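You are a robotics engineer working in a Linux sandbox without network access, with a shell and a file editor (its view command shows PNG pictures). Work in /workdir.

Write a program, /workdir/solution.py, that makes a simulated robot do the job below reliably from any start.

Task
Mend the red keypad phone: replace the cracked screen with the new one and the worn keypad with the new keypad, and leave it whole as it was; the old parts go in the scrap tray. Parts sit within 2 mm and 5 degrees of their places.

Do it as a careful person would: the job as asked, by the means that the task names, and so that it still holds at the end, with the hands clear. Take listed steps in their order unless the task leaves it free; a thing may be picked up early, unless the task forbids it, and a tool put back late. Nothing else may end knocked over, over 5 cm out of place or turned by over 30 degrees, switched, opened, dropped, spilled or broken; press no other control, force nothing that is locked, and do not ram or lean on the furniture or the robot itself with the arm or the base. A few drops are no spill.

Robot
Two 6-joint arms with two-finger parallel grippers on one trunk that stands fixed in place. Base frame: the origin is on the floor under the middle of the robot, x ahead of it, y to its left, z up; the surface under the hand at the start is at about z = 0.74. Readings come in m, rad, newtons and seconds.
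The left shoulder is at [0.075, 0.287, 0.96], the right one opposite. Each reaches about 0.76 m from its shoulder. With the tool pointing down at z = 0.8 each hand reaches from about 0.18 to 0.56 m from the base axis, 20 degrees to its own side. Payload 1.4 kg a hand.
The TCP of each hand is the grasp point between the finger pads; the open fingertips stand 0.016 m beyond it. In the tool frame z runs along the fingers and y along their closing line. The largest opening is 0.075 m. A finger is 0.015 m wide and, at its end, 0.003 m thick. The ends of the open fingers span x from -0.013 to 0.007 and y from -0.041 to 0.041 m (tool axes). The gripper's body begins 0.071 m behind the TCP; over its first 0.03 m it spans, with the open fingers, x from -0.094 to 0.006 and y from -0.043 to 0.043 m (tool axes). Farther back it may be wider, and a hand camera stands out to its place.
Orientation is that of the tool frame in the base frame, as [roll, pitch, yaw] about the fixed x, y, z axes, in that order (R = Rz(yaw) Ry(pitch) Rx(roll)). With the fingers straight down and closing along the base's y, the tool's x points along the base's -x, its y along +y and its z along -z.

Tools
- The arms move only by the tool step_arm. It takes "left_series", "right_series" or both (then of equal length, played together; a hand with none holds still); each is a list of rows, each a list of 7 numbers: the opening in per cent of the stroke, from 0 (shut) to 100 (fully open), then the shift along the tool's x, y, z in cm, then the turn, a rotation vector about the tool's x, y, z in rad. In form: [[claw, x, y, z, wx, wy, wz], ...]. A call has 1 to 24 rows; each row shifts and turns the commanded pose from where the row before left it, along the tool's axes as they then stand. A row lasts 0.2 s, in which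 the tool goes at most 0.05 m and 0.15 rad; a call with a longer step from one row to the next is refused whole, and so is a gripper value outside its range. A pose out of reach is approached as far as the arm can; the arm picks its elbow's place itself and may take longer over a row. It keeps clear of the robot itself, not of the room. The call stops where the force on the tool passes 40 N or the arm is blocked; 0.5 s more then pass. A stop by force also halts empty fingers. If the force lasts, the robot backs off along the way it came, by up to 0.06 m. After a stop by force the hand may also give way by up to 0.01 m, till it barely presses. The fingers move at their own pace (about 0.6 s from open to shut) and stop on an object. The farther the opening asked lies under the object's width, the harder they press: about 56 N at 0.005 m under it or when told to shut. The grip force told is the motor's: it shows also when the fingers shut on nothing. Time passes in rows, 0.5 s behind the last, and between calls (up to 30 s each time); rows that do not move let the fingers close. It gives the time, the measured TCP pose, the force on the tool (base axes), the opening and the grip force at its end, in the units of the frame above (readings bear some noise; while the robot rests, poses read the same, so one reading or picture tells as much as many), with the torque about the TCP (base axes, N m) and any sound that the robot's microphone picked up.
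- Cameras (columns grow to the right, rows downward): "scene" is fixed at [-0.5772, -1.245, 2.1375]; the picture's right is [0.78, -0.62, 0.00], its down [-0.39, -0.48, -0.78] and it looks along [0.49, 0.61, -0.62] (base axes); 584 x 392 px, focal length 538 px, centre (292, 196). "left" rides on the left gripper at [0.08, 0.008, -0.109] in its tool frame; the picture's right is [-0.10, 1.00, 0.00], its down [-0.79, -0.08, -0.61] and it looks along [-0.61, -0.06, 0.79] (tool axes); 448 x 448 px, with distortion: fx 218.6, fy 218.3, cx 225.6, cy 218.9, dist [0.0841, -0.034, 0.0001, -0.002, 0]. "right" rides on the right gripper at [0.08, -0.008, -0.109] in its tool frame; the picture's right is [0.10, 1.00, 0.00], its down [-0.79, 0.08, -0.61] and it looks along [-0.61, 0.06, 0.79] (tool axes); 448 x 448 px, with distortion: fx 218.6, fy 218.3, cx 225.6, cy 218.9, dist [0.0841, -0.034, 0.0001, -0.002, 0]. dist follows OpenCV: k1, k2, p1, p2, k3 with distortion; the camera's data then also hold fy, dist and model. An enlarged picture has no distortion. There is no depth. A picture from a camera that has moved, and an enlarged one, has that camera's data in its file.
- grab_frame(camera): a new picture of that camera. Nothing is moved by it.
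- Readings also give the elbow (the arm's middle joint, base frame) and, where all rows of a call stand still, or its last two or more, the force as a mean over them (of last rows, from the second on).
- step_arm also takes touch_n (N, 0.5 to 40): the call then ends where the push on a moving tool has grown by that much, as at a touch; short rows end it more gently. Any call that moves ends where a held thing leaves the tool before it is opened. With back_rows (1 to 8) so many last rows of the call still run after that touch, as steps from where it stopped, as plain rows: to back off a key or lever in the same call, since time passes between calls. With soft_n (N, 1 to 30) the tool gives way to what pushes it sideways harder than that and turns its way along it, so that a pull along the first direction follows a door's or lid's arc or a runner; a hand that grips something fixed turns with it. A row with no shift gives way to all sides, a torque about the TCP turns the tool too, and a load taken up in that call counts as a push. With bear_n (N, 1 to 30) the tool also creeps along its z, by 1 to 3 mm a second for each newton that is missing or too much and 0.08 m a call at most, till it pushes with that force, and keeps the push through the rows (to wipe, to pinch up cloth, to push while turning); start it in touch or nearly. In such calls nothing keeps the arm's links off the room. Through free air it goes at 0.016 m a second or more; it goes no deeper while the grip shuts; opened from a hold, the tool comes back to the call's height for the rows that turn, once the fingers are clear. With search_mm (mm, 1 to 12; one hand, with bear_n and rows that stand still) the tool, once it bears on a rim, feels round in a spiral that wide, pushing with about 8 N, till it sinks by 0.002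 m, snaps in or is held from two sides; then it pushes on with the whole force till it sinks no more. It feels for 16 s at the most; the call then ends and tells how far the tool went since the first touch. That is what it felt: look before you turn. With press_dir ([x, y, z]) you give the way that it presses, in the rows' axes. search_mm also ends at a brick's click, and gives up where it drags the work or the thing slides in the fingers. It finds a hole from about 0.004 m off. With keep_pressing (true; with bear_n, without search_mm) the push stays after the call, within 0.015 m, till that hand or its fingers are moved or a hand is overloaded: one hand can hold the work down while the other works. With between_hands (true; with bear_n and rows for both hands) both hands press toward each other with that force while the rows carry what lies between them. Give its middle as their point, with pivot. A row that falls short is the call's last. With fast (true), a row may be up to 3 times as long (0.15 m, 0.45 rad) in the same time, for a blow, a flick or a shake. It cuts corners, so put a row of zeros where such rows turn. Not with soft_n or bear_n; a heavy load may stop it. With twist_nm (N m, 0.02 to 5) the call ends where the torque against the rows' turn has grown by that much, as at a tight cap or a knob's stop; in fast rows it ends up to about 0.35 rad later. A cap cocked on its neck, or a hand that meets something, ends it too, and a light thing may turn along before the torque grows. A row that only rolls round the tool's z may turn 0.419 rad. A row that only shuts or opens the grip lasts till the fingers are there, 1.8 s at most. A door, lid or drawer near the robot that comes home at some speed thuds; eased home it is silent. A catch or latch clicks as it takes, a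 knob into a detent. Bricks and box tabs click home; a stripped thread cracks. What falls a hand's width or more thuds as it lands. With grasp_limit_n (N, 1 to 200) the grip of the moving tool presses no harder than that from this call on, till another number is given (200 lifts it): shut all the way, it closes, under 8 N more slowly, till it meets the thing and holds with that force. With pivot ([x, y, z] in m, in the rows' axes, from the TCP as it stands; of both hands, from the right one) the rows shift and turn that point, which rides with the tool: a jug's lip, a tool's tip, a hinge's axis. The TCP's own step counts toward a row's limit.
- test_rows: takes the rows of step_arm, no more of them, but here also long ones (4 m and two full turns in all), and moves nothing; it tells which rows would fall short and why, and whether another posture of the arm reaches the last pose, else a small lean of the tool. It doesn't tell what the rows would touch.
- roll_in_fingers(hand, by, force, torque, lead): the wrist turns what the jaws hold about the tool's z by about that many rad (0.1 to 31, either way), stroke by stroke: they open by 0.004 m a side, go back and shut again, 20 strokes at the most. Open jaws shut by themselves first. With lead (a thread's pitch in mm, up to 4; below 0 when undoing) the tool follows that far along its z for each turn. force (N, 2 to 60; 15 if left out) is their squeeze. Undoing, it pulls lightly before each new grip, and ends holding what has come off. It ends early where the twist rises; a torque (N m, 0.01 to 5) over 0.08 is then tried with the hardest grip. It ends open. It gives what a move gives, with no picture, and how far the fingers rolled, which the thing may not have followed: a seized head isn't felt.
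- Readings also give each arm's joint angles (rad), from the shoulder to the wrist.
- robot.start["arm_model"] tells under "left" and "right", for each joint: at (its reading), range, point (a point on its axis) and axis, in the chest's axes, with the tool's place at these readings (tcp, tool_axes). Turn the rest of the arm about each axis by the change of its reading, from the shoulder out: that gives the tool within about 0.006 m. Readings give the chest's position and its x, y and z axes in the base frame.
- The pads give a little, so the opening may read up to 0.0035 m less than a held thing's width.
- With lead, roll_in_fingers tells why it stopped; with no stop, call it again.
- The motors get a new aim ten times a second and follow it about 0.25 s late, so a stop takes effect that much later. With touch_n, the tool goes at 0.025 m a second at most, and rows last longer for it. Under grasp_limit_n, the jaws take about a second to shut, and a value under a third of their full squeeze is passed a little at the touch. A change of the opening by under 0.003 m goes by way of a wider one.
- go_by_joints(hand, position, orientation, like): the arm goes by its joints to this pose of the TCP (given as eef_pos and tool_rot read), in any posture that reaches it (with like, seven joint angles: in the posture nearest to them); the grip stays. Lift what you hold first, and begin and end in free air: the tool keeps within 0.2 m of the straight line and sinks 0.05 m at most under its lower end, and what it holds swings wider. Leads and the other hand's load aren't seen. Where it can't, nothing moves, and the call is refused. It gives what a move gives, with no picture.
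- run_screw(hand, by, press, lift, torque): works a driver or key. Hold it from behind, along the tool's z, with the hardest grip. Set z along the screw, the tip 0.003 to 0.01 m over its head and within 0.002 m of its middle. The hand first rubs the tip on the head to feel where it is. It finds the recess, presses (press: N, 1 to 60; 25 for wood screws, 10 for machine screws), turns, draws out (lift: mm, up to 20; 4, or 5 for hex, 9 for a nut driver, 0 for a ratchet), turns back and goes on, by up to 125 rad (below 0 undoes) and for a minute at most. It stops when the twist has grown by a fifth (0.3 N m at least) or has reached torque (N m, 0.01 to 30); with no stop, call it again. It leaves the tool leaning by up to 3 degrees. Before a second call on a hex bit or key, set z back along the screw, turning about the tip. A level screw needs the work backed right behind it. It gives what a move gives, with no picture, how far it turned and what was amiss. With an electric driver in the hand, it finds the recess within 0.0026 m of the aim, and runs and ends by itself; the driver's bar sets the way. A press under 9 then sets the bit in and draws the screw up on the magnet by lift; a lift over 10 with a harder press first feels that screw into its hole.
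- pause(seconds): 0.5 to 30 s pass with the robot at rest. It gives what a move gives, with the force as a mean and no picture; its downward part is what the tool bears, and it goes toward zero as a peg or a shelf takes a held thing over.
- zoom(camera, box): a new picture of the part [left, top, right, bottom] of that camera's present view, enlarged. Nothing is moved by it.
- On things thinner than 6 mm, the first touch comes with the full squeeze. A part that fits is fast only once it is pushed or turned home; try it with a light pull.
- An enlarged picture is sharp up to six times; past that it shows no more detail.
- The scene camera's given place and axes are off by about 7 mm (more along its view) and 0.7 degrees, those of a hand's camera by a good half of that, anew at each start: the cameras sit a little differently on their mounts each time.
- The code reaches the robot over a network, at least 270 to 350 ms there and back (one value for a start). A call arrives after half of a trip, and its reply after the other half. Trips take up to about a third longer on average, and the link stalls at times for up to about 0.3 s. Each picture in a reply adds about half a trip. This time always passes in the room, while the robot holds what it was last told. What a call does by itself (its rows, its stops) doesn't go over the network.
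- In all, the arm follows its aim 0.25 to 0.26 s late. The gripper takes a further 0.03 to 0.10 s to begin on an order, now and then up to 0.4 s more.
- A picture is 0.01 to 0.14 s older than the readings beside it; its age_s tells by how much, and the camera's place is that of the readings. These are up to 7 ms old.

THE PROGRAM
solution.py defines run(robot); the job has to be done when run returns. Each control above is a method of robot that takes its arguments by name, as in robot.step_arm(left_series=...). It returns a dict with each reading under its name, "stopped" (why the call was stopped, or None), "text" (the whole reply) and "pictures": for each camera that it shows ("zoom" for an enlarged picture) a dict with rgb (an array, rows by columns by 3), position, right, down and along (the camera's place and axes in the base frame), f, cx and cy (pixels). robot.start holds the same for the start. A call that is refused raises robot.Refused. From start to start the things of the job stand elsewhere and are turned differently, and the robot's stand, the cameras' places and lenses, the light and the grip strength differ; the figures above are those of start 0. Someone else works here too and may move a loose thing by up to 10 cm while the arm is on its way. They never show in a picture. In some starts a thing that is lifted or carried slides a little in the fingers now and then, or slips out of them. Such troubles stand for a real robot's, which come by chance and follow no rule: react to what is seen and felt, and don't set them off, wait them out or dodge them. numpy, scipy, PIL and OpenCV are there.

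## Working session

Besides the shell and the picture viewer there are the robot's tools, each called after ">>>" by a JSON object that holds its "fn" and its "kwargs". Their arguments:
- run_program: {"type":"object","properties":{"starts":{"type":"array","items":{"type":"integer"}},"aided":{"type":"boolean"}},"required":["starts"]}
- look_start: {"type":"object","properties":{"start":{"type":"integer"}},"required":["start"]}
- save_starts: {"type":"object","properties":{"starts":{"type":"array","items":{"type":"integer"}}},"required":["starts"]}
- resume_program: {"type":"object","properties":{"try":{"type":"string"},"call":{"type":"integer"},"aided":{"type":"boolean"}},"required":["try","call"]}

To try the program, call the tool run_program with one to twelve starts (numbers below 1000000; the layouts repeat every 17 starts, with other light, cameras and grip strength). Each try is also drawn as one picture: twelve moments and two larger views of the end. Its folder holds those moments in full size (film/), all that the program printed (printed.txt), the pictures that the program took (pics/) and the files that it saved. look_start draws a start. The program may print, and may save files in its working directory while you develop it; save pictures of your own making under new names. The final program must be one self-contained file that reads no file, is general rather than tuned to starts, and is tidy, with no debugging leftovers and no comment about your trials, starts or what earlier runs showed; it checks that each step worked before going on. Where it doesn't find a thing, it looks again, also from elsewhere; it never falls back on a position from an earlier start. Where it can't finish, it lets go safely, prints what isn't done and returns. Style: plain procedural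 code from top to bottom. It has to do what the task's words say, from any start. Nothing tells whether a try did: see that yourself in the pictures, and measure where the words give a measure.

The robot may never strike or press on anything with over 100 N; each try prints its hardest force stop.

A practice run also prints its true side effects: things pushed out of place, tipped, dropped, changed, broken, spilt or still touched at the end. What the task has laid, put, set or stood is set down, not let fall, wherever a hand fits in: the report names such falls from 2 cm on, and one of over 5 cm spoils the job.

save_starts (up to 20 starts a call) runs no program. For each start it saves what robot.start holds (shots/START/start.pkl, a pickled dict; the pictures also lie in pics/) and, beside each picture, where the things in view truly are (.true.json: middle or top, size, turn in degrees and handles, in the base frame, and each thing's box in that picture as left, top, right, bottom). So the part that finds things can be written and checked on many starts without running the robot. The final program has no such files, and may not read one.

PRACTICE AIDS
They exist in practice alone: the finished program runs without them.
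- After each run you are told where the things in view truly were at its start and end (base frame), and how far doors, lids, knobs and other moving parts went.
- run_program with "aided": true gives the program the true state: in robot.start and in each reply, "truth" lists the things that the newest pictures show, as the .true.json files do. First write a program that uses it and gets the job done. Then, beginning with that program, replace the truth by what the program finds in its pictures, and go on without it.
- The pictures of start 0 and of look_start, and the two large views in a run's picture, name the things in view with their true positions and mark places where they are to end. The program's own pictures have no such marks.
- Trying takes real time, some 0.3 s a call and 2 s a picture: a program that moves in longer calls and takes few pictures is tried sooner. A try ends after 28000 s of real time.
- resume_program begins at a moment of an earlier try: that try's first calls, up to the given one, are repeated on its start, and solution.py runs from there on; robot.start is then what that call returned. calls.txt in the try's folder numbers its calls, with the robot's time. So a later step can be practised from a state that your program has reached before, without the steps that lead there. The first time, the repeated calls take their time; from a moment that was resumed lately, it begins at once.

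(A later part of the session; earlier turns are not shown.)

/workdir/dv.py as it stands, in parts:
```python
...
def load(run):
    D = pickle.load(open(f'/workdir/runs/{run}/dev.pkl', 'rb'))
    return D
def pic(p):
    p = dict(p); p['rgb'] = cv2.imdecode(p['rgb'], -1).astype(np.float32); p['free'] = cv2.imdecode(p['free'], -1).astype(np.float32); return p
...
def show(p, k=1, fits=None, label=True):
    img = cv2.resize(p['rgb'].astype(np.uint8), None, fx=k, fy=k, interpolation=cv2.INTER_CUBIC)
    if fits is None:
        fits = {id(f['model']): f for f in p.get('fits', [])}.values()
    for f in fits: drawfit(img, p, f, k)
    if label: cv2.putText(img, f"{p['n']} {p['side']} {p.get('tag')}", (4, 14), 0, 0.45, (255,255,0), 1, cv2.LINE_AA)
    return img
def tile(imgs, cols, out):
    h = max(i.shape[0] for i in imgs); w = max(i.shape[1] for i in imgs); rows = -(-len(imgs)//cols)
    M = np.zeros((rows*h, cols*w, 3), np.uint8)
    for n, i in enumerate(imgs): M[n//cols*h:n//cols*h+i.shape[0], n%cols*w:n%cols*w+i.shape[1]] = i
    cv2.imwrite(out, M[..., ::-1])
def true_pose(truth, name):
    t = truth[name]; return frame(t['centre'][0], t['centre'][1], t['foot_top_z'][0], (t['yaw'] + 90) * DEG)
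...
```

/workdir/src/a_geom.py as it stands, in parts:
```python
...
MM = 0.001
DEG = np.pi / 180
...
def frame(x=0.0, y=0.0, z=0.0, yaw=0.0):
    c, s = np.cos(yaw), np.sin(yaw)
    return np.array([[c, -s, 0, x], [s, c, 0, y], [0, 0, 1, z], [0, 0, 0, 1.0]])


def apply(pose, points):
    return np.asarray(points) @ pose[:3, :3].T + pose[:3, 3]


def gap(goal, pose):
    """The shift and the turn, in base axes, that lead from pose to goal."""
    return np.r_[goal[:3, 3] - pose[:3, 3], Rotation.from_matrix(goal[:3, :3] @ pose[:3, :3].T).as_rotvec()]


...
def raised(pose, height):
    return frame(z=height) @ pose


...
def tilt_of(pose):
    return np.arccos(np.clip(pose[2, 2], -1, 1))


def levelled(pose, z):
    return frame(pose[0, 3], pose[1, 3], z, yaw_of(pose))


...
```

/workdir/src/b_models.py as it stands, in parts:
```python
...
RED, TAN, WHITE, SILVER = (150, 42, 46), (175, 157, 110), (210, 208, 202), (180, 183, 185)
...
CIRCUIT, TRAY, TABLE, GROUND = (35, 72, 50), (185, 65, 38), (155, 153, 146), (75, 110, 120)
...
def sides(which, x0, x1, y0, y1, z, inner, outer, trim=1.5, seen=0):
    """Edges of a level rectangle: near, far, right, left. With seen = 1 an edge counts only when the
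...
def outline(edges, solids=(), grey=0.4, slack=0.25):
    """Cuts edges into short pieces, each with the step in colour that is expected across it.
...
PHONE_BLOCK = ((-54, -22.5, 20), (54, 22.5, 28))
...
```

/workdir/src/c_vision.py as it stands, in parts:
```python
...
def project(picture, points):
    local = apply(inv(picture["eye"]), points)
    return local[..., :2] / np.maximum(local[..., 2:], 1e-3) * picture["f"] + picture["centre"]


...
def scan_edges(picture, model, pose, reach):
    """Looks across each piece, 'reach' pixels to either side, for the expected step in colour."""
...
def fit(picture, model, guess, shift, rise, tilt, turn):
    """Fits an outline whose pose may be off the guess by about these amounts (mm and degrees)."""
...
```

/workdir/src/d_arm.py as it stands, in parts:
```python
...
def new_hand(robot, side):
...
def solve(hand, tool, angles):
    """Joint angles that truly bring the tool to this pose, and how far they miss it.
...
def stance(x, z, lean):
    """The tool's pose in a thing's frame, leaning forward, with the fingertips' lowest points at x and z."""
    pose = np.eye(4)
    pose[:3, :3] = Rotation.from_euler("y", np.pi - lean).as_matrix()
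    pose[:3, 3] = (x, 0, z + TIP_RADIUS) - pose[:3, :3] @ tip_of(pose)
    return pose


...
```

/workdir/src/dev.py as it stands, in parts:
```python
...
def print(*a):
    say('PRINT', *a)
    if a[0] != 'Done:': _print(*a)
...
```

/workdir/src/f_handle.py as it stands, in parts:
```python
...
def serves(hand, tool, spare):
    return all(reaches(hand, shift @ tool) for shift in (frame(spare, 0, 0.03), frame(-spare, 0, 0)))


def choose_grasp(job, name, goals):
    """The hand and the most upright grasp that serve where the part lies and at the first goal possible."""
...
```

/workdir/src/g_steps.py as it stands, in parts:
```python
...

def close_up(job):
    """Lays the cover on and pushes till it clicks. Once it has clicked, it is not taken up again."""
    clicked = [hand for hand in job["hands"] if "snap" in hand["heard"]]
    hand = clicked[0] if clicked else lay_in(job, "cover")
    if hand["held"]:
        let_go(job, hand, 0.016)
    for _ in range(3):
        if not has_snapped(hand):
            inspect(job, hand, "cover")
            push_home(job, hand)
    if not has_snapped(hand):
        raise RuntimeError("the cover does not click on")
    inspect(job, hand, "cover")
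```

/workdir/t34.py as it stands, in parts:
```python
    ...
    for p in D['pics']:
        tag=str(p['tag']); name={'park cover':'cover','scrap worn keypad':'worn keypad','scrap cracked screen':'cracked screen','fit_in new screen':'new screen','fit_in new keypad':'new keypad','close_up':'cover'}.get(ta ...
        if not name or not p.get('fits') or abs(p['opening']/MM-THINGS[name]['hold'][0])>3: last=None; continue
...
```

View /workdir/runs/021_start101/film.png

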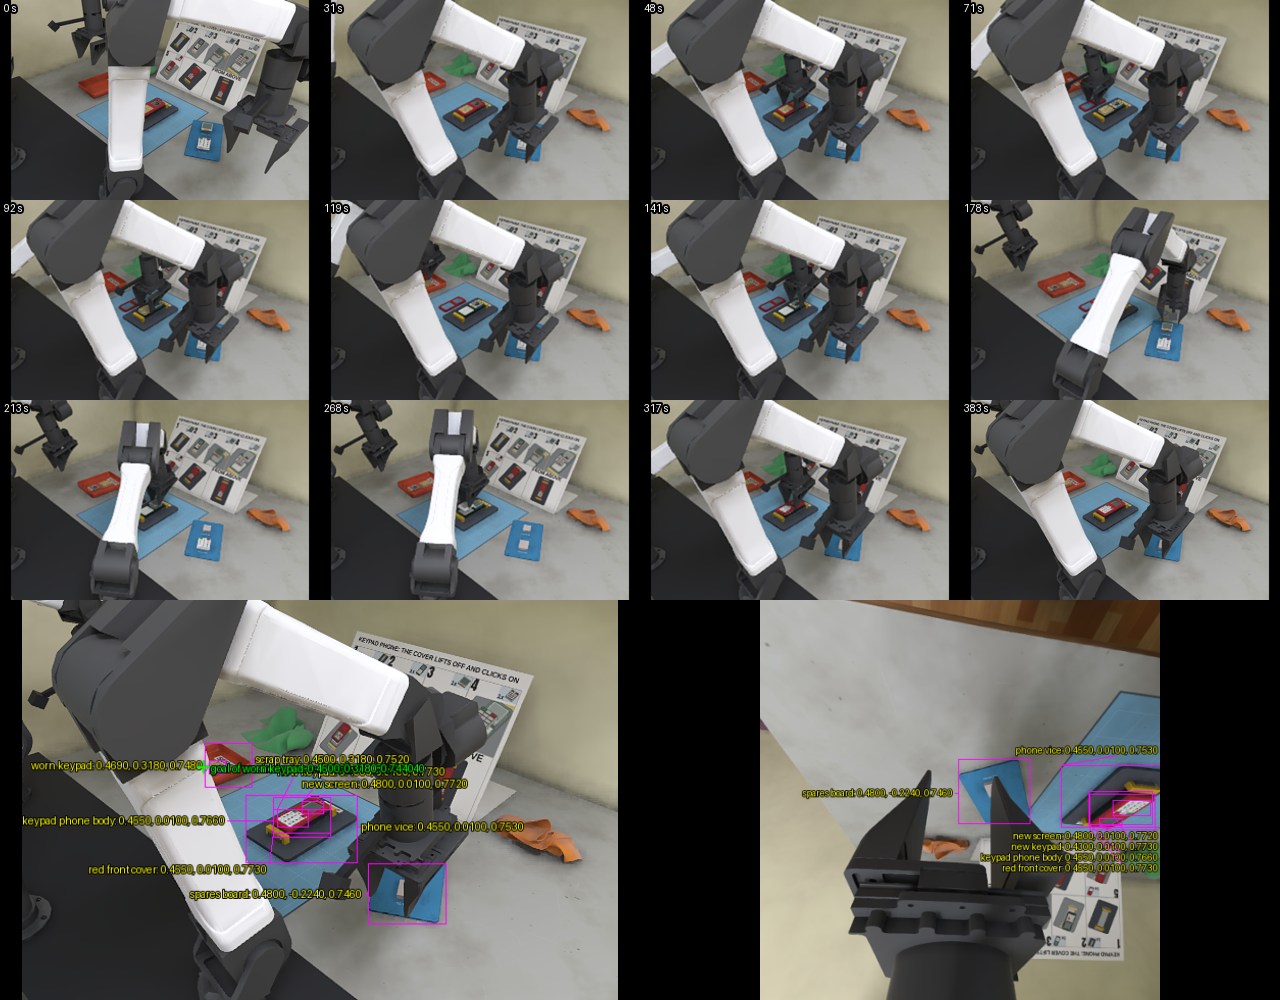

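```bash
cd /workdir && ./pr 021_start111 76 128 | cut -c1-150; python3 dv.py 021_start111 4 0.7 79 100 104 108 123 124 125 126; cat dv.py
```

```text
[76 144s] look_around new screen right [ 411.5 -120.2 740. ] 0.151 [ 86. 4.8 5. 3. -34.9 -521.1]
[76 144s] choose new screen left 25 0
[79 156s] sight new screen 0.3 [-9.6 -7.2 -2. 23.8 6.3 44.5]
[80 156s] sight new screen 1.0 [ -0.7 -14.5 13.3 -13.6 22.6 0.8]
[80 156s] miss [ 1.1 -16.5 -12.2 -22.3 14.1 1.2]
[82 159s] sight new screen 1.0 [-0.8 -1.7 0.2 -5.3 7.5 -2.7]
[82 159s] miss [ -7.6 6.2 -17.7 34. 40.6 -3.8]
[84 162s] sight new screen 1.0 [-0.5 1.9 -0.4 3.7 -2.7 0.3]
[84 162s] miss [ 7.8 -6. 8.5 -17.9 -22.5 0.8]
[86 165s] sight new screen 1.0 [ 0.5 -1.2 0.1 0.1 0.6 1. ]
[86 165s] miss [ -7. 7.2 -11. 35.2 36.7 0.4]
[88 167s] sight new screen 1.0 [ 0.4 1.1 0.1 -1. -3.9 -0.5]
[88 167s] miss [ 4.9 -3.1 8.4 -9.1 -11.9 -0.3]
[90 169s] sight new screen 1.0 [ 0.7 -0.6 1.3 -0.4 -1.1 1.7]
[90 169s] miss [ 4.1 -4.2 5.8 -14.7 -7. 1.7]
[92 172s] sight new screen 1.0 [-0.3 -0.3 -0.3 -0.5 1.2 -0.9]
[92 172s] miss [-0.9 0.3 -3.5 4.2 14.3 1.4]
[94 174s] sight new screen 1.0 [-1. 1. -1.4 1.6 3.9 1.8]
[94 174s] miss [-0.4 0.3 0.5 2.7 11.1 -2. ]
[97 179s] held new screen 1.0 [-0.1 -0. 0.1 -4.6 3.3 1.2]
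[97 179s] picked new screen 0.0349
[99 185s] held new screen 1.0 [ 0.1 0. -0.1 -0.6 -0.6 0. ]
[100 185s] phone 0.44 [ 0.2 0.1 2.9 -3. -4.2 9.4]
[100 185s] PRINT Trying again: the phone cannot be made out
[103 190s] held new screen 1.0 [-0. -0. 0. -0.5 0.1 -0.5]
[104 190s] phone 0.44 [ 3. -0.3 2.7 -40.1 0.1 9.3]
[104 190s] PRINT Trying again: the phone cannot be made out
[107 196s] held new screen 1.0 [-0. -0. 0. -0.2 0.4 0.1]
[108 196s] phone 0.81 [ 0. 0.2 1.8 -14.3 -3.1 9.4]
[110 199s] held new screen 1.0 [-0. 0. 0. 0.2 -0. 0.3]
[111 199s] phone 0.78 [ 0.2 -0.4 0.2 -2.6 0.2 -0.9]
[111 199s] miss [ 1. 0.5 -1.6 -5.2 -10.6 -2.3]
[113 202s] held new screen 1.0 [ 0. -0. -0. 0.2 -0.4 0.1]
[114 202s] phone 0.8 [ 0.3 0.4 -0.1 1.7 0.9 0.3]
[114 202s] miss [ 0.3 0.7 0.4 -5. -4.6 -3.1]
[116 205s] held new screen 1.0 [-0. -0. 0. -0.1 0.2 0.2]
[117 205s] phone 0.78 [-0.2 0.1 0. 3. -0.8 -2.2]
[117 205s] miss [ 0.4 0.2 0.8 -4.3 -5.7 -4. ]
[118 208s] send left 8 heel [433.7 100.9 772.3] lag [-5.8 4.7 10.1 -0.1 13.2 -9.8] F [1.1, 0.0, 3.1] op 0.0349 30.4
[119 208s] held new screen 1.0 [ 0. 0. -0. 0.3 -0.2 0.3]
[120 208s] phone 0.74 [-0.2 -0. -0.3 -2.6 1.2 -0.1]
[120 208s] >>> seated? [0.4 0.1 0.7 7.4 5. 5. ] 
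[121 211s] send left 2 heel [433.5 104.3 772.9] lag [-4.2 6.1 10.1 -8.4 2.7 -4.1] F [1.0, 0.3, 1.8] op 0.045 0.1
[122 214s] send left 8 heel [432.2 105.7 786.4] lag [ -3.2 -30.1 -11. 31. 2. -4.6] F [1.3, -0.5, -1.4] op 0.045 0.1
[123 214s] phone 0.62 [ 0.6 -0.9 1. -6. -4.9 -0.7]
[124 214s] sight new screen 0.37 [ 6.4 0.5 -0.3 -82.3 0.1 -63.9]
[125 214s] sight new screen 0.44 [ 7.8 0.5 -0.6 -76.3 -52.6 -66.3]
[126 214s] look_around new screen left [436.4 101. 769.7] 0.131 [-0.2 0.2 -0.5 11.7 19.3 55.2]
[127 214s] sight new screen 1.0 [ 0.8 -0.1 -0.5 -4.1 -15.9 -5.1]
[127 214s] >>> seated? [-0.4 0.1 -0.4 7.1 3.7 4. ] 
[127 214s] PRINT Done: fit the new screen
"""offline helpers on dev.pkl"""
import pickle, glob, sys
src = ''.join(open(f).read() for f in sorted(glob.glob('/workdir/src/[a-h]_*.py')))
LAST = {}
REF={}; MATCH=[]
def DEV_match(v): MATCH.append(round(float(v),3))
def DEV_refine(pose,found,visible): REF[id(pose)]=(found>0.5,visible)
def DEV_fit(picture, model, pose, share, guess, prior): LAST.update(model=model, pose=pose, share=share, found=REF[id(pose)][0], visible=REF[id(pose)][1], guess=guess, prior=prior, eye=picture['eye']); REF.clear(); ALL.append(dict(LAST)); del ALL[:-50]
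ALL=[]
def DEV_snap(*a): pass
def say(*a): pass
exec(src)
np.set_printoptions(precision=2, suppress=True, linewidth=200)
def load(run):
    D = pickle.load(open(f'/workdir/runs/{run}/dev.pkl', 'rb'))
    return D
def pic(p):
    p = dict(p); p['rgb'] = cv2.imdecode(p['rgb'], -1).astype(np.float32); p['free'] = cv2.imdecode(p['free'], -1).astype(np.float32); return p
def drawfit(img, p, f, k=1):
    p = dict(p, eye=f.get('eye', p['eye'])); m = f['model']
    a = project(p, apply(f['pose'], m['at'] - 0.6*m['half'])); b = project(p, apply(f['pose'], m['at'] + 0.6*m['half']))
    for u, v, fo, vi in zip(a, b, f['found'], f['visible']):
        if vi or fo: cv2.line(img, tuple(np.int32(((u+.5)*k-.5)*16)), tuple(np.int32(((v+.5)*k-.5)*16)), (0,255,0) if fo else (255,0,255), 1, cv2.LINE_AA, 4)
def show(p, k=1, fits=None, label=True):
    img = cv2.resize(p['rgb'].astype(np.uint8), None, fx=k, fy=k, interpolation=cv2.INTER_CUBIC)
    if fits is None:
        fits = {id(f['model']): f for f in p.get('fits', [])}.values()
    for f in fits: drawfit(img, p, f, k)
    if label: cv2.putText(img, f"{p['n']} {p['side']} {p.get('tag')}", (4, 14), 0, 0.45, (255,255,0), 1, cv2.LINE_AA)
    return img
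def tile(imgs, cols, out):
    h = max(i.shape[0] for i in imgs); w = max(i.shape[1] for i in imgs); rows = -(-len(imgs)//cols)
    M = np.zeros((rows*h, cols*w, 3), np.uint8)
    for n, i in enumerate(imgs): M[n//cols*h:n//cols*h+i.shape[0], n%cols*w:n%cols*w+i.shape[1]] = i
    cv2.imwrite(out, M[..., ::-1])
def true_pose(truth, name):
    t = truth[name]; return frame(t['centre'][0], t['centre'][1], t['foot_top_z'][0], (t['yaw'] + 90) * DEG)
if __name__ == '__main__':
    D = load(sys.argv[1]); cols = int(sys.argv[2]); k = float(sys.argv[3]); sel = sys.argv[4:]
    raw = 'raw' in sel
    ps = [p for p in D['pics'] if str(p['n']) in sel or str(p.get('tag')) in sel]
    if not ps: print([(p['n'], p.get('tag')) for p in D['pics']])
    else: tile([show(pic(p), k, [] if raw else None) for p in ps], cols, '/workdir/o.png')
```

View /workdir/o.png

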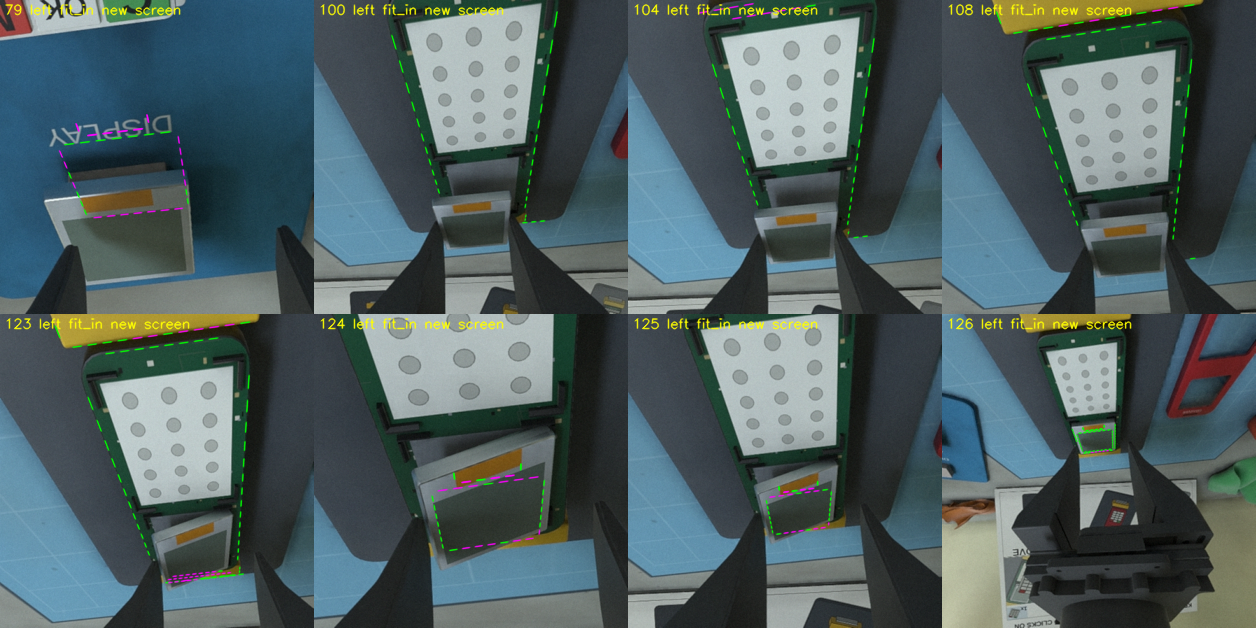

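```bash
cd /workdir && cat t30.py; python3 t30.py 021_start111 78 96; cat > t41.py <<'E'
from dv import *
import glob
rows=[]
for d in sorted(glob.glob('runs/01[789]_*')+glob.glob('runs/021_*')):
    D=load(d[5:])
    for f in D['follows']:
        if f['free']:
            s=abs(f['way'])*(f['goal']-f['angles'])
            rows.append((d[5:],f['n'],f['side'],s,f['angles'],f['way'],f['aim']-f['angles'],f['rows']))
pickle.dump(rows,open('/tmp/follows.pkl','wb'))
S=np.array([r[3] for r in rows]); print(len(S),(abs(S)>0.015).sum(0),(abs(S)>0.025).sum(0))
np.set_printoptions(precision=0)
for r in rows:
    if abs(r[3]).max()>0.022: print(r[0],r[1],r[2],r[3]*1e3,'elbow',round(r[4][2],2),r[5],r[7])
E
python3 t41.py
```

```text
import pickle,sys,numpy as np
np.set_printoptions(precision=3,suppress=True,linewidth=200)
D=pickle.load(open(f'runs/{sys.argv[1]}/dev.pkl','rb'))
a,b=int(sys.argv[2]),int(sys.argv[3])
for s in D['sends']:
    if a<=s['n']<=b: print(s['n'],s['side'][0],s['angles'],np.round((s['aim']-s['angles'])*1e3),s['F'],s['op'],(s['tool'][:3,3]*1e3).round(1))
78 l [0.775 1.232 0.677 0.775 1.649 0.147] [  5.   6.   9. -21.   9.  -5.] [3.5, -3.2, 0.7] 0.0499 [ 490.1 -110.4  788.9]
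81 l [0.786 1.334 0.467 0.829 1.628 0.172] [ 5. -6. 25. -0. -7.  5.] [-2.1, 2.1, 0.9] 0.0499 [ 497.8 -133.9  794.5]
83 l [0.787 1.332 0.552 0.827 1.623 0.171] [  4.  17. -40.   6.  -9.  -6.] [-4.8, 4.8, 1.3] 0.0499 [ 482.8 -120.6  768.1]
85 l [0.787 1.342 0.478 0.813 1.628 0.171] [  4.   7.  46. -11.  12.  -6.] [-3.0, 3.8, 0.2] 0.0499 [ 497.1 -134.2  787.5]
87 l [0.787 1.34  0.541 0.815 1.627 0.171] [  4.   9. -24.  16.  13.  -6.] [-6.0, 5.3, 0.0] 0.0499 [ 486.4 -123.4  768.4]
89 l [0.787 1.343 0.518 0.833 1.634 0.167] [  4.   6.  -3.  -3.   9. -10.] [2.3, -3.4, -0.1] 0.0499 [ 487.7 -123.   772.3]
91 l [0.787 1.337 0.504 0.826 1.634 0.167] [  4.  12.  -4. -10.   9.  -9.] [1.1, -1.1, 0.4] 0.0499 [ 492.2 -127.5  781.2]
93 l [0.787 1.339 0.518 0.817 1.634 0.173] [  4.  10.   1. -11.   9.   6.] [-5.5, 6.0, 0.4] 0.0499 [ 490.7 -126.6  775.9]
95 l [0.788 1.344 0.508 0.82  1.636 0.172] [  3.   5.  11. -14.   8.   6.] [1.3, 0.3, 0.9] 0.0349 [ 491.  -127.4  776.1]
96 l [0.787 1.325 0.48  0.894 1.635 0.172] [  4. -38.  17. -35.   8.   6.] [4.6, -4.9, -1.4] 0.0349 [ 486.3 -121.8  791. ]
2635 [ 17  25 102  50  21  17] [11 14 31 18 13 10]
017_start16 102 right [ -2. -12.  41. -15.   5.  -5.] elbow 0.54 [-1.  1. -1.  1. -1. -1.] 1
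017_start16 104 right [  -2.  155. -290.  180.    3.   -5.] elbow 0.35 [-1.  1. -1.  1. -1. -1.] 1
017_start16 106 right [  -2.  438. -889.  459.   16.   -3.] elbow 0.79 [ 1.  1. -1.  1.  1.  1.] 1
017_start16 108 right [  -0.  354. -693.  412.    4.   -9.] elbow 1.13 [ 0.  1. -1.  1.  1.  1.] 1
017_start16 110 right [   3.  477. -931.  659.   -2.   -0.] elbow 1.58 [ 1.  1. -1.  1.  1.  0.] 1
017_start16 112 right [   15.   509. -1136.   509.    13.   -16.] elbow 1.99 [ 1.  1. -1.  1.  1. -1.] 1
017_start16 114 right [   0. -390.  862. -565.    0.    0.] elbow 1.08 [ 0. -1. -1.  1.  0.  0.] 6
017_start16 115 right [  18. -478. 1116. -600.  -38.    7.] elbow 0.34 [ 1.  1.  1. -1. -1.  1.] 11
017_start16 118 right [  15. -221.  999. -640.  -33.    6.] elbow 0.46 [ 1.  1.  1. -1. -1.  1.] 10
017_start16 127 right [  15.  101. -186.   35.  -34.   10.] elbow 2.04 [ 1.  1.  1. -1.  1. -1.] 10
017_start16 156 right [ -0.  10.  27. -10.   0.  -0.] elbow 1.84 [ 0. -1. -1.  1.  0.  0.] 6
017_start16 157 right [ 27.   1. -11.  61.  57.   6.] elbow 1.87 [-1.  1.  1. -1. -1. -1.] 7
017_start16 159 right [-34. -11.  -8. -38. -74. -42.] elbow 1.88 [ 1.  1. -1.  1.  1.  1.] 4
017_start16 161 right [ 32.   8. -13.  33.  67.  35.] elbow 1.9 [-1.  1.  1. -1. -1. -1.] 4
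017_start16 163 right [-25.   0.  -0. -21. -37. -25.] elbow 1.9 [1. 0. 0. 1. 1. 1.] 1
017_start16 165 right [24.  0. -0. 22. 19. 24.] elbow 1.91 [-1.  0.  0. -1. -1. -1.] 1
017_start16 176 right [ -0.  14.   2. -25.  -0.  -0.] elbow 1.89 [ 0. -1. -1.  1.  0.  0.] 5
017_start16 178 right [-11. -21.  -0.  19. -22. -10.] elbow 1.58 [ 1.  1.  1. -1.  1.  1.] 12
017_start16 184 right [ 26. -96.  35. -24. 358.  33.] elbow 2.33 [-1. -1. -1.  1. -1. -1.] 17
017_start16 219 right [ -36.   42.    0.    9. -127.  -43.] elbow 1.72 [ 1.  1. -1.  1.  1.  1.] 7
017_start16 221 right [-55.  13. -13.  12.  12. -52.] elbow 1.75 [-1.  1.  1. -1. -1. -1.] 9
017_start16 223 right [-20.  11. -16.  10.  38. -14.] elbow 1.79 [-1.  1.  1. -1.  1. -1.] 5
017_start16 225 right [-14.   4. -12.  25.   2. -10.] elbow 1.8 [-1.  1. -1. -1.  1. -1.] 4
017_start16 228 right [  0.  29. -24.   4.   0.   0.] elbow 1.79 [ 0. -1. -1.  1.  0.  0.] 5
017_start16 229 right [ 34. -10.  38.  -1.  20.  33.] elbow 1.75 [ 1. -1.  1.  1.  1.  1.] 10
017_start16 231 right [-33. -17. -27. -21. -16.   4.] elbow 1.71 [ 1.  1.  1. -1. -1. -1.] 9
017_start16 233 right [ -7. -14.  -7.  -1.  10. -23.] elbow 1.78 [-1.  1.  1. -1. -1. -1.] 5
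017_start16 242 right [  34.   15.   15.   -1. -196.   27.] elbow 1.09 [ 1.  1. -1.  1.  1.  1.] 19
017_start16 244 right [  8.  13.  28.  -5. -28.   7.] elbow 1.09 [ 1.  1.  1. -1. -1.  1.] 9
017_start16 246 right [ 0. 52.  5. -3. -8.  0.] elbow 1.18 [ 0. -1.  1. -1. -1.  0.] 1
017_start16 248 right [  0.  -8.   4. -12.  -2.  42.] elbow 1.23 [ 0.  1.  1. -1. -1. -1.] 1
017_start16 250 right [  5.  -1.  -5.  -8.  -3. -24.] elbow 1.14 [ 1.  1. -1.  1.  1.  1.] 1
017_start16 268 right [  84. -122.    5.  -24.  309.   64.] elbow 2.35 [-1. -1.  1.  1. -1. -1.] 17
017_start16 303 right [ -4.  13.   2.   6.  -8. -27.] elbow 2.35 [ 1. -1.  1. -1.  1.  1.] 5
017_start9 96 right [ -3. -12.  23. -17.  -5.  -2.] elbow 0.88 [ 1.  1. -1.  1. -1. -1.] 17
017_start9 121 left [ 0. -8. 27. -4. -3.  4.] elbow 0.84 [-1.  1. -1. -1. -1.  1.] 4
018_start10 74 left [  0.   8. -24.  15.  -0.  -0.] elbow 0.92 [ 0. -1. -1.  1.  0.  0.] 5
018_start25 7 right [ -2.  -1.   4. -24.   0.   2.] elbow 0.79 [-1.  1. -1.  1.  1. -1.] 6
018_start25 9 right [  2.  -4. -13.  29.   8.  -2.] elbow 2.39 [-1. -1.  1.  1. -1. -1.] 18
018_start25 38 left [ -0.   6. -30.  15.   0.  -0.] elbow 0.94 [ 0. -1. -1.  1.  0.  0.] 5
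018_start25 86 right [ -0. -17.  35. -16.  -3.  -5.] elbow 0.68 [ 1.  1. -1.  1.  1.  1.] 15
018_start25 89 right [  1.  13. -30.   6.  -0.   5.] elbow 0.72 [ 1.  1.  1. -1.  1. -1.] 4
018_start25 105 right [-0. -7. 26. -9. -0. -0.] elbow 0.61 [ 0. -1. -1.  1.  0.  0.] 1
018_start29 88 left [ 0.  0. 24.  0.  0. -0.] elbow 0.81 [ 0.  0. -1.  0.  0.  0.] 1
018_start7 222 left [ -0.   8. -22.  11.   2.  -2.] elbow 0.85 [ 0. -1.  1. -1.  1. -1.] 3
019_start25 59 left [  2.   9. -25.  20.  -0.   0.] elbow 0.87 [ 1.  1.  1. -1.  0. -1.] 4
019_start42 7 right [  0.  -3.  12. -24.   4.   2.] elbow 0.78 [-1.  1. -1.  1.  1. -1.] 6
019_start42 9 right [ -5.   1. -14.  25.   6.  -6.] elbow 2.39 [-1. -1.  1.  1. -1. -1.] 18
019_start42 38 left [  0.   6. -23.  12.   0.   0.] elbow 0.92 [ 0. -1. -1.  1.  0.  0.] 5
019_start42 80 right [ -2.  17. -26.  15.  -1.  -5.] elbow 0.74 [ 1.  1. -1.  1.  1.  1.] 16
019_start42 120 right [  3.   4. -26.   8.   4.  -2.] elbow 1.31 [-1. -1.  1.  1. -1. -1.] 13
019_start42 133 right [  3. -23.  63. -34.  -4.  -0.] elbow 0.63 [ 1.  1. -1.  1.  1.  1.] 14
019_start43 7 right [ -4. -14.  27. -18.   1.  -7.] elbow 0.74 [ 1.  1. -1.  1.  1.  1.] 6
021_start101 67 left [ -0. -21.  40. -20.   0.   3.] elbow 0.7 [ 1.  1. -1.  1.  1.  1.] 14
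021_start101 70 left [  1.  11. -36.  16.   0.   3.] elbow 0.82 [-1. -1.  1. -1.  0. -1.] 4
021_start101 164 right [  4.   9. -24.  20.   5.  -0.] elbow 1.15 [-1.  1.  1. -1. -1. -1.] 4
021_start105 119 right [ -0.   0.  10. -24.   0.  -3.] elbow 2.04 [-1. -1.  1.  1. -1. -1.] 13
021_start109 34 left [  1. -13.  26. -11.   0.  -1.] elbow 0.77 [ 1.  1. -1.  1. -1.  1.] 8
021_start111 81 left [  0. -15.  33.  19.   3.  -3.] elbow 0.47 [ 1.  1. -1. -1. -1.  1.] 4
021_start111 83 left [ -0.  13. -52.  -1.  -0.   0.] elbow 0.55 [ 0.  1.  1.  1. -1. -1.] 4
021_start111 85 left [-0. -0. 50.  2.  3.  0.] elbow 0.48 [ 0.  0. -1. -1.  1.  0.] 1
021_start111 87 left [  0.   0. -33.   9.   0.  -0.] elbow 0.54 [0. 0. 1. 1. 0. 0.] 1
021_start111 96 left [  0.  -8.  20. -45.   0.   0.] elbow 0.48 [ 0. -1. -1.  1.  0.  0.] 5
021_start111 98 left [-2. -6.  8. 28.  1. -1.] elbow 1.92 [-1. -1.  1. -1.  1.  1.] 17
021_start111 102 left [-1.  0. -2. 24. -0. -0.] elbow 1.93 [-1.  0.  1.  1.  1.  0.] 3
```

```bash
cd /workdir
cat > t42.py <<'E'
from dv import *
import glob
from scipy.optimize import least_squares
obs=[]
def edges(v): return sides("nfrl", v[0], v[1], -v[2], v[2], v[3], WHITE, CIRCUIT, 2)
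v0=np.array([-48,-3,18,29.3])
store=[]
for d in sorted(glob.glob('runs/019_*')+glob.glob('runs/021_*')):
    D=load(d[5:])
    ps=[p for p in D['pics'] if p.get('fits') and len(p['fits'][-1]['model']['solids']) and p['fits'][-1]['model']['solids'][0]==PHONE_BLOCK and p['tag'] in('fit_in new screen','scrap cracked screen','fit_in new keypad','scrap worn keypad','close_up')]
    for p in ps: store.append(dict({k:p[k] for k in p if k not in('truth',)},run=d[5:]))
    ps=[p for p in ps if p['tag'] in('fit_in new screen','scrap cracked screen') and p['fits'][-1]['share']>0.8]
    for p in ps[::2]:
        f=p['fits'][-1]; q=pic(p); q['eye']=f['eye']; q['solids']=f['solids']
        m=outline(edges(v0))
        pix,nor,score,where,vis=scan_edges(q,m,f['pose'],10)
        k=score.argmax(1); s=score.max(1); w=where[np.arange(len(k)),k]
        obs.append((dict(eye=q['eye'],f=q['f'],centre=q['centre']),f['pose'],pix+nor*w[:,None],nor,(s>0.6)&vis))
pickle.dump(store,open('/tmp/phonepics.pkl','wb')); print(len(store))
def res(v):
    m=outline(edges(v)); out=[]
    for q,pose,pt,nor,ok in obs:
        out.append((((project(q,apply(pose,m['at']))-pt)*nor).sum(1))[ok])
    return np.concatenate(out)
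r=least_squares(res,v0,loss='soft_l1'); print(len(obs),len(r.fun),r.x,np.median(abs(r.fun)),r.fun.std())
E
python3 t42.py; python3 dv.py 021_start100 3 1 132 133 137 raw
```

```text
644Traceback (most recent call last):
  File "/workdir/t42.py", line 25, in <module>
    r=least_squares(res,v0,loss='soft_l1'); print(len(obs),len(r.fun),r.x,np.median(abs(r.fun)),r.fun.std())
    return func(*args, **kwargs)
    result = trf(vector_fun.fun, vector_fun.jac, x0, f0, J0, lb, ub, ftol, xtol,
                 gtol, max_nfev, x_scale, loss_function, tr_solver,
                 tr_options.copy(), verbose, callback=callback_wrapped)
    return trf_no_bounds(
        fun, jac, x0, f0, J0, ftol, xtol, gtol, max_nfev, x_scale,
        loss_function, tr_solver, tr_options, verbose, callback=callback)
    f_new = fun(x_new)
    self._update_fun()
    ~~~~~~~~~~~~~~~~^^
    self.f = self.fun_wrapped(xp_copy(self.x))
             ~~~~~~~~~~~~~~~~^^^^^^^^^^^^^^^^^
    return np.atleast_1d(self.fun(x))
                         ~~~~~~~~^^^
    return self.f(x, *self.args, **self.kwargs)
           ~~~~~~^^^^^^^^^^^^^^^^^^^^^^^^^^^^^^
  File "/workdir/t42.py", line 23, in res
    out.append((((project(q,apply(pose,m['at']))-pt)*nor).sum(1))[ok])
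                  ~~~~~~~~~~~~~~~~~~~~~~~~~~~~~~^~~
ValueError: operands could not be broadcast together with shapes (56,2) (36,2) 
```

View /workdir/o.png

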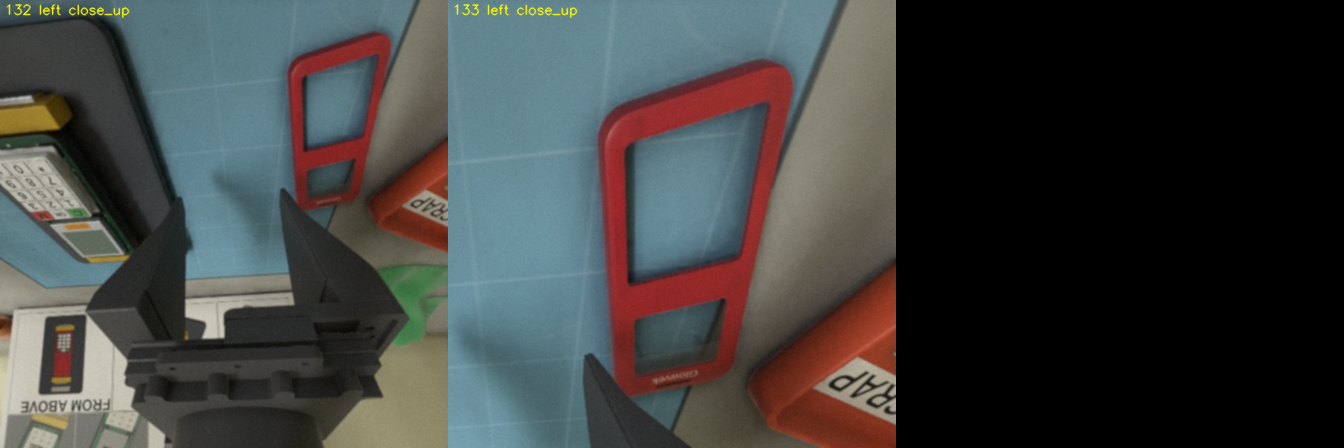

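```bash
cd /workdir && cat > t43.py <<'E'
from dv import *
from scipy.optimize import least_squares
store=pickle.load(open('/tmp/phonepics.pkl','rb'))
def edges(v): return sides("nfrl", v[0], v[1], -v[2], v[2], v[3], WHITE, CIRCUIT, 2)
v0=np.array([-48,-3,18,29.3])
for it in range(2):
    obs=[]; m=outline(edges(v0))
    for p in store:
        if p['tag'] in('fit_in new screen','scrap cracked screen') and p['fits'][-1]['share']>0.8:
            f=p['fits'][-1]; q=pic(p); q['eye']=f['eye']; q['solids']=f['solids']
            pix,nor,score,where,vis=scan_edges(q,m,f['pose'],10)
            k=score.argmax(1); s=score.max(1); w=where[np.arange(len(k)),k]
            obs.append((dict(eye=q['eye'],f=q['f'],centre=q['centre']),f['pose'],pix+nor*w[:,None],nor,(s>0.6)&vis))
    o=m['outward']/MM
    def res(v):
        d=v-v0; at=m['at']+MM*np.c_[(o[:,0]<-.5)*d[0]+(o[:,0]>.5)*d[1], o[:,1]*d[2], np.ones(len(o))*d[3]]; out=[]
        for q,pose,pt,nor,ok in obs:
            out.append((((project(q,apply(pose,at))-pt)*nor).sum(1))[ok])
        return np.concatenate(out)
    r=least_squares(res,v0,loss='soft_l1'); print(len(obs),len(r.fun),r.x,np.median(abs(r.fun)),r.fun.std()); v0=r.x
E
python3 t43.py
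```

```text
190 6840 [-49.11  -2.09  19.02  29.18] 0.08744404199201816 0.2134070911991677
190 7600 [-49.11  -2.09  19.02  29.19] 0.0751001310077545 0.2061441201151602
```

```bash
cd /workdir && cat > t44.py <<'E'
from dv import *
store=pickle.load(open('/tmp/phonepics.pkl','rb'))
dome=outline(sides("nfrl", -49.11, -2.09, -19.02, 19.02, 29.2, WHITE, CIRCUIT, 2))
out={}
for p in store:
    f=p['fits'][-1]; q=pic(p); q['eye']=f['eye']; q['solids']=f['solids']; old=f['model']
    if len(old['solids'])==1 and p['tag']=='close_up': continue
    model=dict(old,**{k:np.concatenate([old[k],dome[k]]) for k in('at','half','outward','seen','steps')})
    vice=p['fits'][0]['guess']
    seen, share = fit(q, model, vice, 6, 4, 2, 2)
    if share < 0.7:
        seen, share = max([(seen, share)] + [fit(q, model, raised(vice, rise * MM), 25, 8, 4, 6) for rise in (0, -8, 8)], key=lambda result: result[1])
    seen, share = fit(q, model, seen, 3, 4, 2, 1)
    sx={'fit_in new screen':.0255,'fit_in new keypad':-.0255}.get(p['tag'],0)
    g=gap(seen@frame(sx,0,.029),f['pose']@frame(sx,0,.029))*1e3
    out.setdefault(p['tag'],[]).append(np.r_[f['share'],share,g])
    if share<0.68 or abs(g[:3]).max()>0.7: print(p['run'],p['n'],p['tag'],round(f['share'],2),round(share,2),g)
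for k,v in out.items():
    v=np.array(v); print(k,len(v),'min',v[:,:2].min(0),'mean',v.mean(0),'sd',v[:,2:].std(0))
E
python3 t44.py
```

```text
019_start37 131 fit_in new keypad 0.65 0.65 [ 0.   -0.   -0.   -0.03  0.   -0.02]
019_start37 140 fit_in new keypad 0.62 0.65 [-0.   -0.   -0.02 -0.14 -0.26  0.  ]
019_start37 143 fit_in new keypad 0.63 0.63 [ 0.    0.   -0.    0.02 -0.    0.02]
021_start100 114 fit_in new keypad 0.6 0.6 [0. 0. 0. 0. 0. 0.]
021_start100 120 fit_in new keypad 0.6 0.6 [0. 0. 0. 0. 0. 0.]
021_start100 123 fit_in new keypad 0.67 0.67 [0. 0. 0. 0. 0. 0.]
021_start111 104 fit_in new screen 0.44 1.0 [-2.77 -0.33  0.23 25.16 -3.36 -0.7 ]
scrap worn keypad 22 min [0.77 0.77] mean [0.89 0.89 0.   0.   0.   0.   0.   0.  ] sd [0. 0. 0. 0. 0. 0.]
scrap cracked screen 22 min [0.74 0.84] mean [ 0.86  0.91 -0.04  0.01  0.05 -0.25  0.   -0.11] sd [0.2  0.03 0.21 0.32 1.62 0.21]
fit_in new screen 191 min [0.44 0.7 ] mean [ 0.88  0.92 -0.01 -0.    0.01 -0.05 -0.06 -0.13] sd [0.21 0.03 0.07 2.26 0.73 0.2 ]
fit_in new keypad 176 min [0.6 0.6] mean [ 0.81  0.82 -0.    0.   -0.02 -0.17 -0.2  -0.02] sd [0.01 0.01 0.04 0.86 0.38 0.15]
close_up 233 min [0.87 0.87] mean [0.95 0.95 0.   0.   0.   0.   0.   0.  ] sd [0. 0. 0. 0. 0. 0.]
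```

```bash
cd /workdir && cat > t45.py <<'E'
from dv import *
store=pickle.load(open('/tmp/phonepics.pkl','rb'))
ps=sorted([p for p in store if p['tag']=='fit_in new keypad'],key=lambda p:p['fits'][-1]['share'])
seen=set(); im=[]
for p in ps:
    if p['run'] in seen: continue
    seen.add(p['run']); im.append(show(pic(p),1)); print(p['run'],p['n'],p['fits'][-1]['share'])
    if len(im)==3: break
tile(im,3,'o.png')
E
python3 t45.py
```

```text
021_start100 114 0.5989531291335549
019_start37 140 0.6244090267523773
021_start106 143 0.6274719620057215
```

View /workdir/o.png

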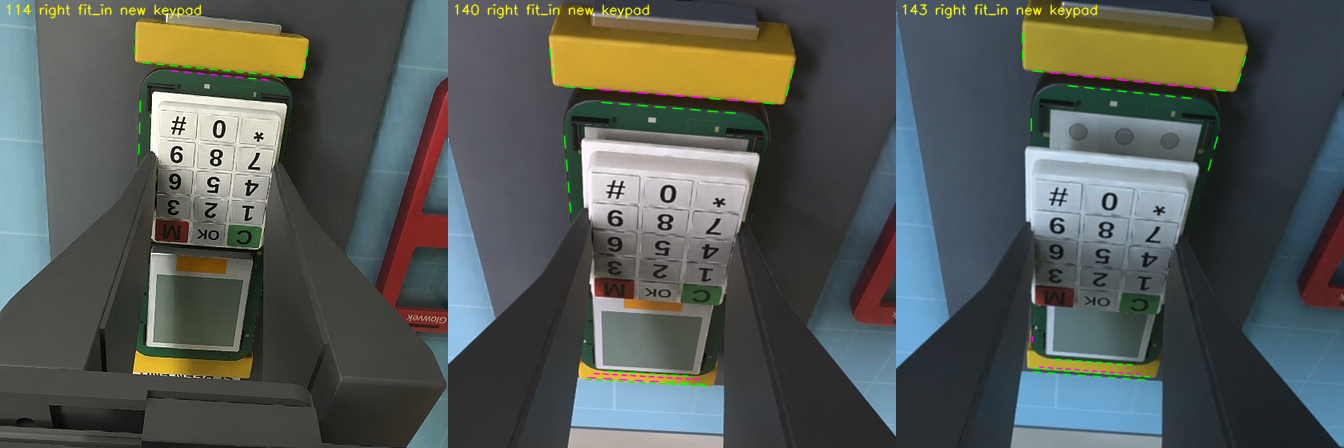

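```bash
cd /workdir && ls shots | head -30 | tr '\n' ' '; cat > t46.py <<'E'
from dv import *
import json,glob
class R: pass
for n in range(17):
    r=R(); r.start=pickle.load(open(f'shots/{n}/start.pkl','rb'))
    T={}
    for f in glob.glob(f'shots/{n}/pics/*.true.json'):
        j=json.load(open(f)); j=j if isinstance(j,list) else j.get('things',j)
        for t in j: T[t['name']]=t
    hands=[new_hand(r,'left'),new_hand(r,'right')]
    def P(nm): return true_pose(T,nm)
    if 'phone vice' not in T or 'scrap tray' not in T or 'new screen' not in T or 'new keypad' not in T: print(n,'missing',list(T)); continue
    vice=levelled(P('phone vice'),.74); tray=levelled(P('scrap tray'),.74)
    jobs=[('cover',vice@frame(0,0,.029),vice@frame(-.01,.103)),('worn keypad',vice@frame(-.0255,0,.029),tray@frame(.018,0,.004)),('cracked screen',vice@frame(.0255,0,.029),tray@frame(-.042,0,.004)),
      ('new screen',P('new screen'),vice@frame(.0255,0,.029)),('new keypad',P('new keypad'),vice@frame(-.0255,0,.029))]
    for name,a,b in jobs:
        job=dict(hands=hands,places={name:a})
        try: h,g=choose_grasp(job,name,[b])
        except RuntimeError: print(n,name,'none'); continue
        el=lambda h,g:[round(float(solve(h,p@g,h['at'])[0][2]),2) for p in(a,b)]
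        if min(el(h,g))<0.95:
            alt=[(hh['side'][0],l,min(el(hh,gg))) for hh in hands for l in(15,20,25,30,35,40) for gg in [stance(-.003,.002,l*DEG)] if serves(hh,a@gg,.01) and serves(hh,b@gg,.01)]
            print(n,name,h['side'],round(180-tilt_of(g)/DEG),el(h,g),' '.join(f'{s}{l}:{e}' for s,l,e in alt))
E
python3 t46.py
```

```text
0 1 10 11 12 13 14 15 16 2 3 4 5 6 7 8 9 1 cover left 15 [0.89, 1.52] l15:0.89 l20:1.07 l25:1.22 l30:1.35 l35:1.46 l40:1.56 r15:0.83 r20:1.01 r25:1.16 r30:1.29 r35:1.4 r40:1.5
1 worn keypad left 10 [0.91, 1.67] l15:1.09 l20:1.23 l25:1.35 l30:1.46 l35:1.56 l40:1.66
1 cracked screen left 20 [0.87, 2.19] l20:0.87 l25:1.06 l30:1.21 l35:1.34 l40:1.46
2 cracked screen left 10 [0.81, 1.95] l15:1.02 l20:1.19 l25:1.34 l30:1.46 l35:1.58 l40:1.68
2 new screen right 15 [1.74, 0.89] r15:0.89 r20:1.08 r25:1.24 r30:1.37 r35:1.49 r40:1.6
7 cover left 15 [0.89, 1.52] l15:0.89 l20:1.07 l25:1.22 l30:1.35 l35:1.46 l40:1.56 r15:0.83 r20:1.02 r25:1.16 r30:1.29 r35:1.4 r40:1.5
7 worn keypad left 10 [0.91, 1.61] l15:1.09 l20:1.23 l25:1.35 l30:1.46 l35:1.56 l40:1.66
7 cracked screen left 20 [0.87, 2.17] l20:0.87 l25:1.06 l30:1.21 l35:1.34 l40:1.45
8 cover left 10 [0.87, 1.35] l15:1.08 l20:1.26 l25:1.4 l30:1.53 l35:1.65 l40:1.76
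8 cracked screen left 15 [0.84, 1.82] l15:0.84 l20:1.06 l25:1.24 l30:1.39 l35:1.52 l40:1.64
8 new screen right 35 [1.5, 0.9] r35:0.89 r40:1.07
8 new keypad right 25 [1.71, 0.92] l30:0.8 l35:1.0 l40:1.15 r25:0.92 r30:1.09 r35:1.23 r40:1.35
9 new screen right 25 [1.51, 0.84] l30:0.84 l35:1.07 l40:1.25 r25:0.84 r30:1.01 r35:1.14 r40:1.25
9 new keypad left 10 [0.8, 1.85] l15:1.05 l20:1.25 l25:1.41 l30:1.56 l35:1.68 l40:1.8 r15:0.87 r20:1.02 r25:1.14 r30:1.25 r35:1.34 r40:1.43
10 cracked screen left 10 [0.88, 2.26] l15:1.04 l20:1.17 l25:1.28 r15:0.77 r20:1.0 r25:1.18 r30:1.33 r35:1.46
11 new screen right 35 [1.88, 0.84] r35:0.84 r40:1.01
11 new keypad right 25 [2.09, 0.85] r25:0.85 r30:1.01 r35:1.15 r40:1.26
12 new screen left 15 [0.74, 1.44] l15:0.74 l20:0.99 l25:1.17 l30:1.32 l35:1.46 l40:1.57 r35:0.84 r40:1.01
16 cracked screen left 10 [0.8, 1.99] l15:1.02 l20:1.19 l25:1.34 l30:1.46 l35:1.58 l40:1.68
16 new screen right 15 [1.39, 0.89] r15:0.89 r20:1.08 r25:1.24 r30:1.37 r35:1.49 r40:1.6
```

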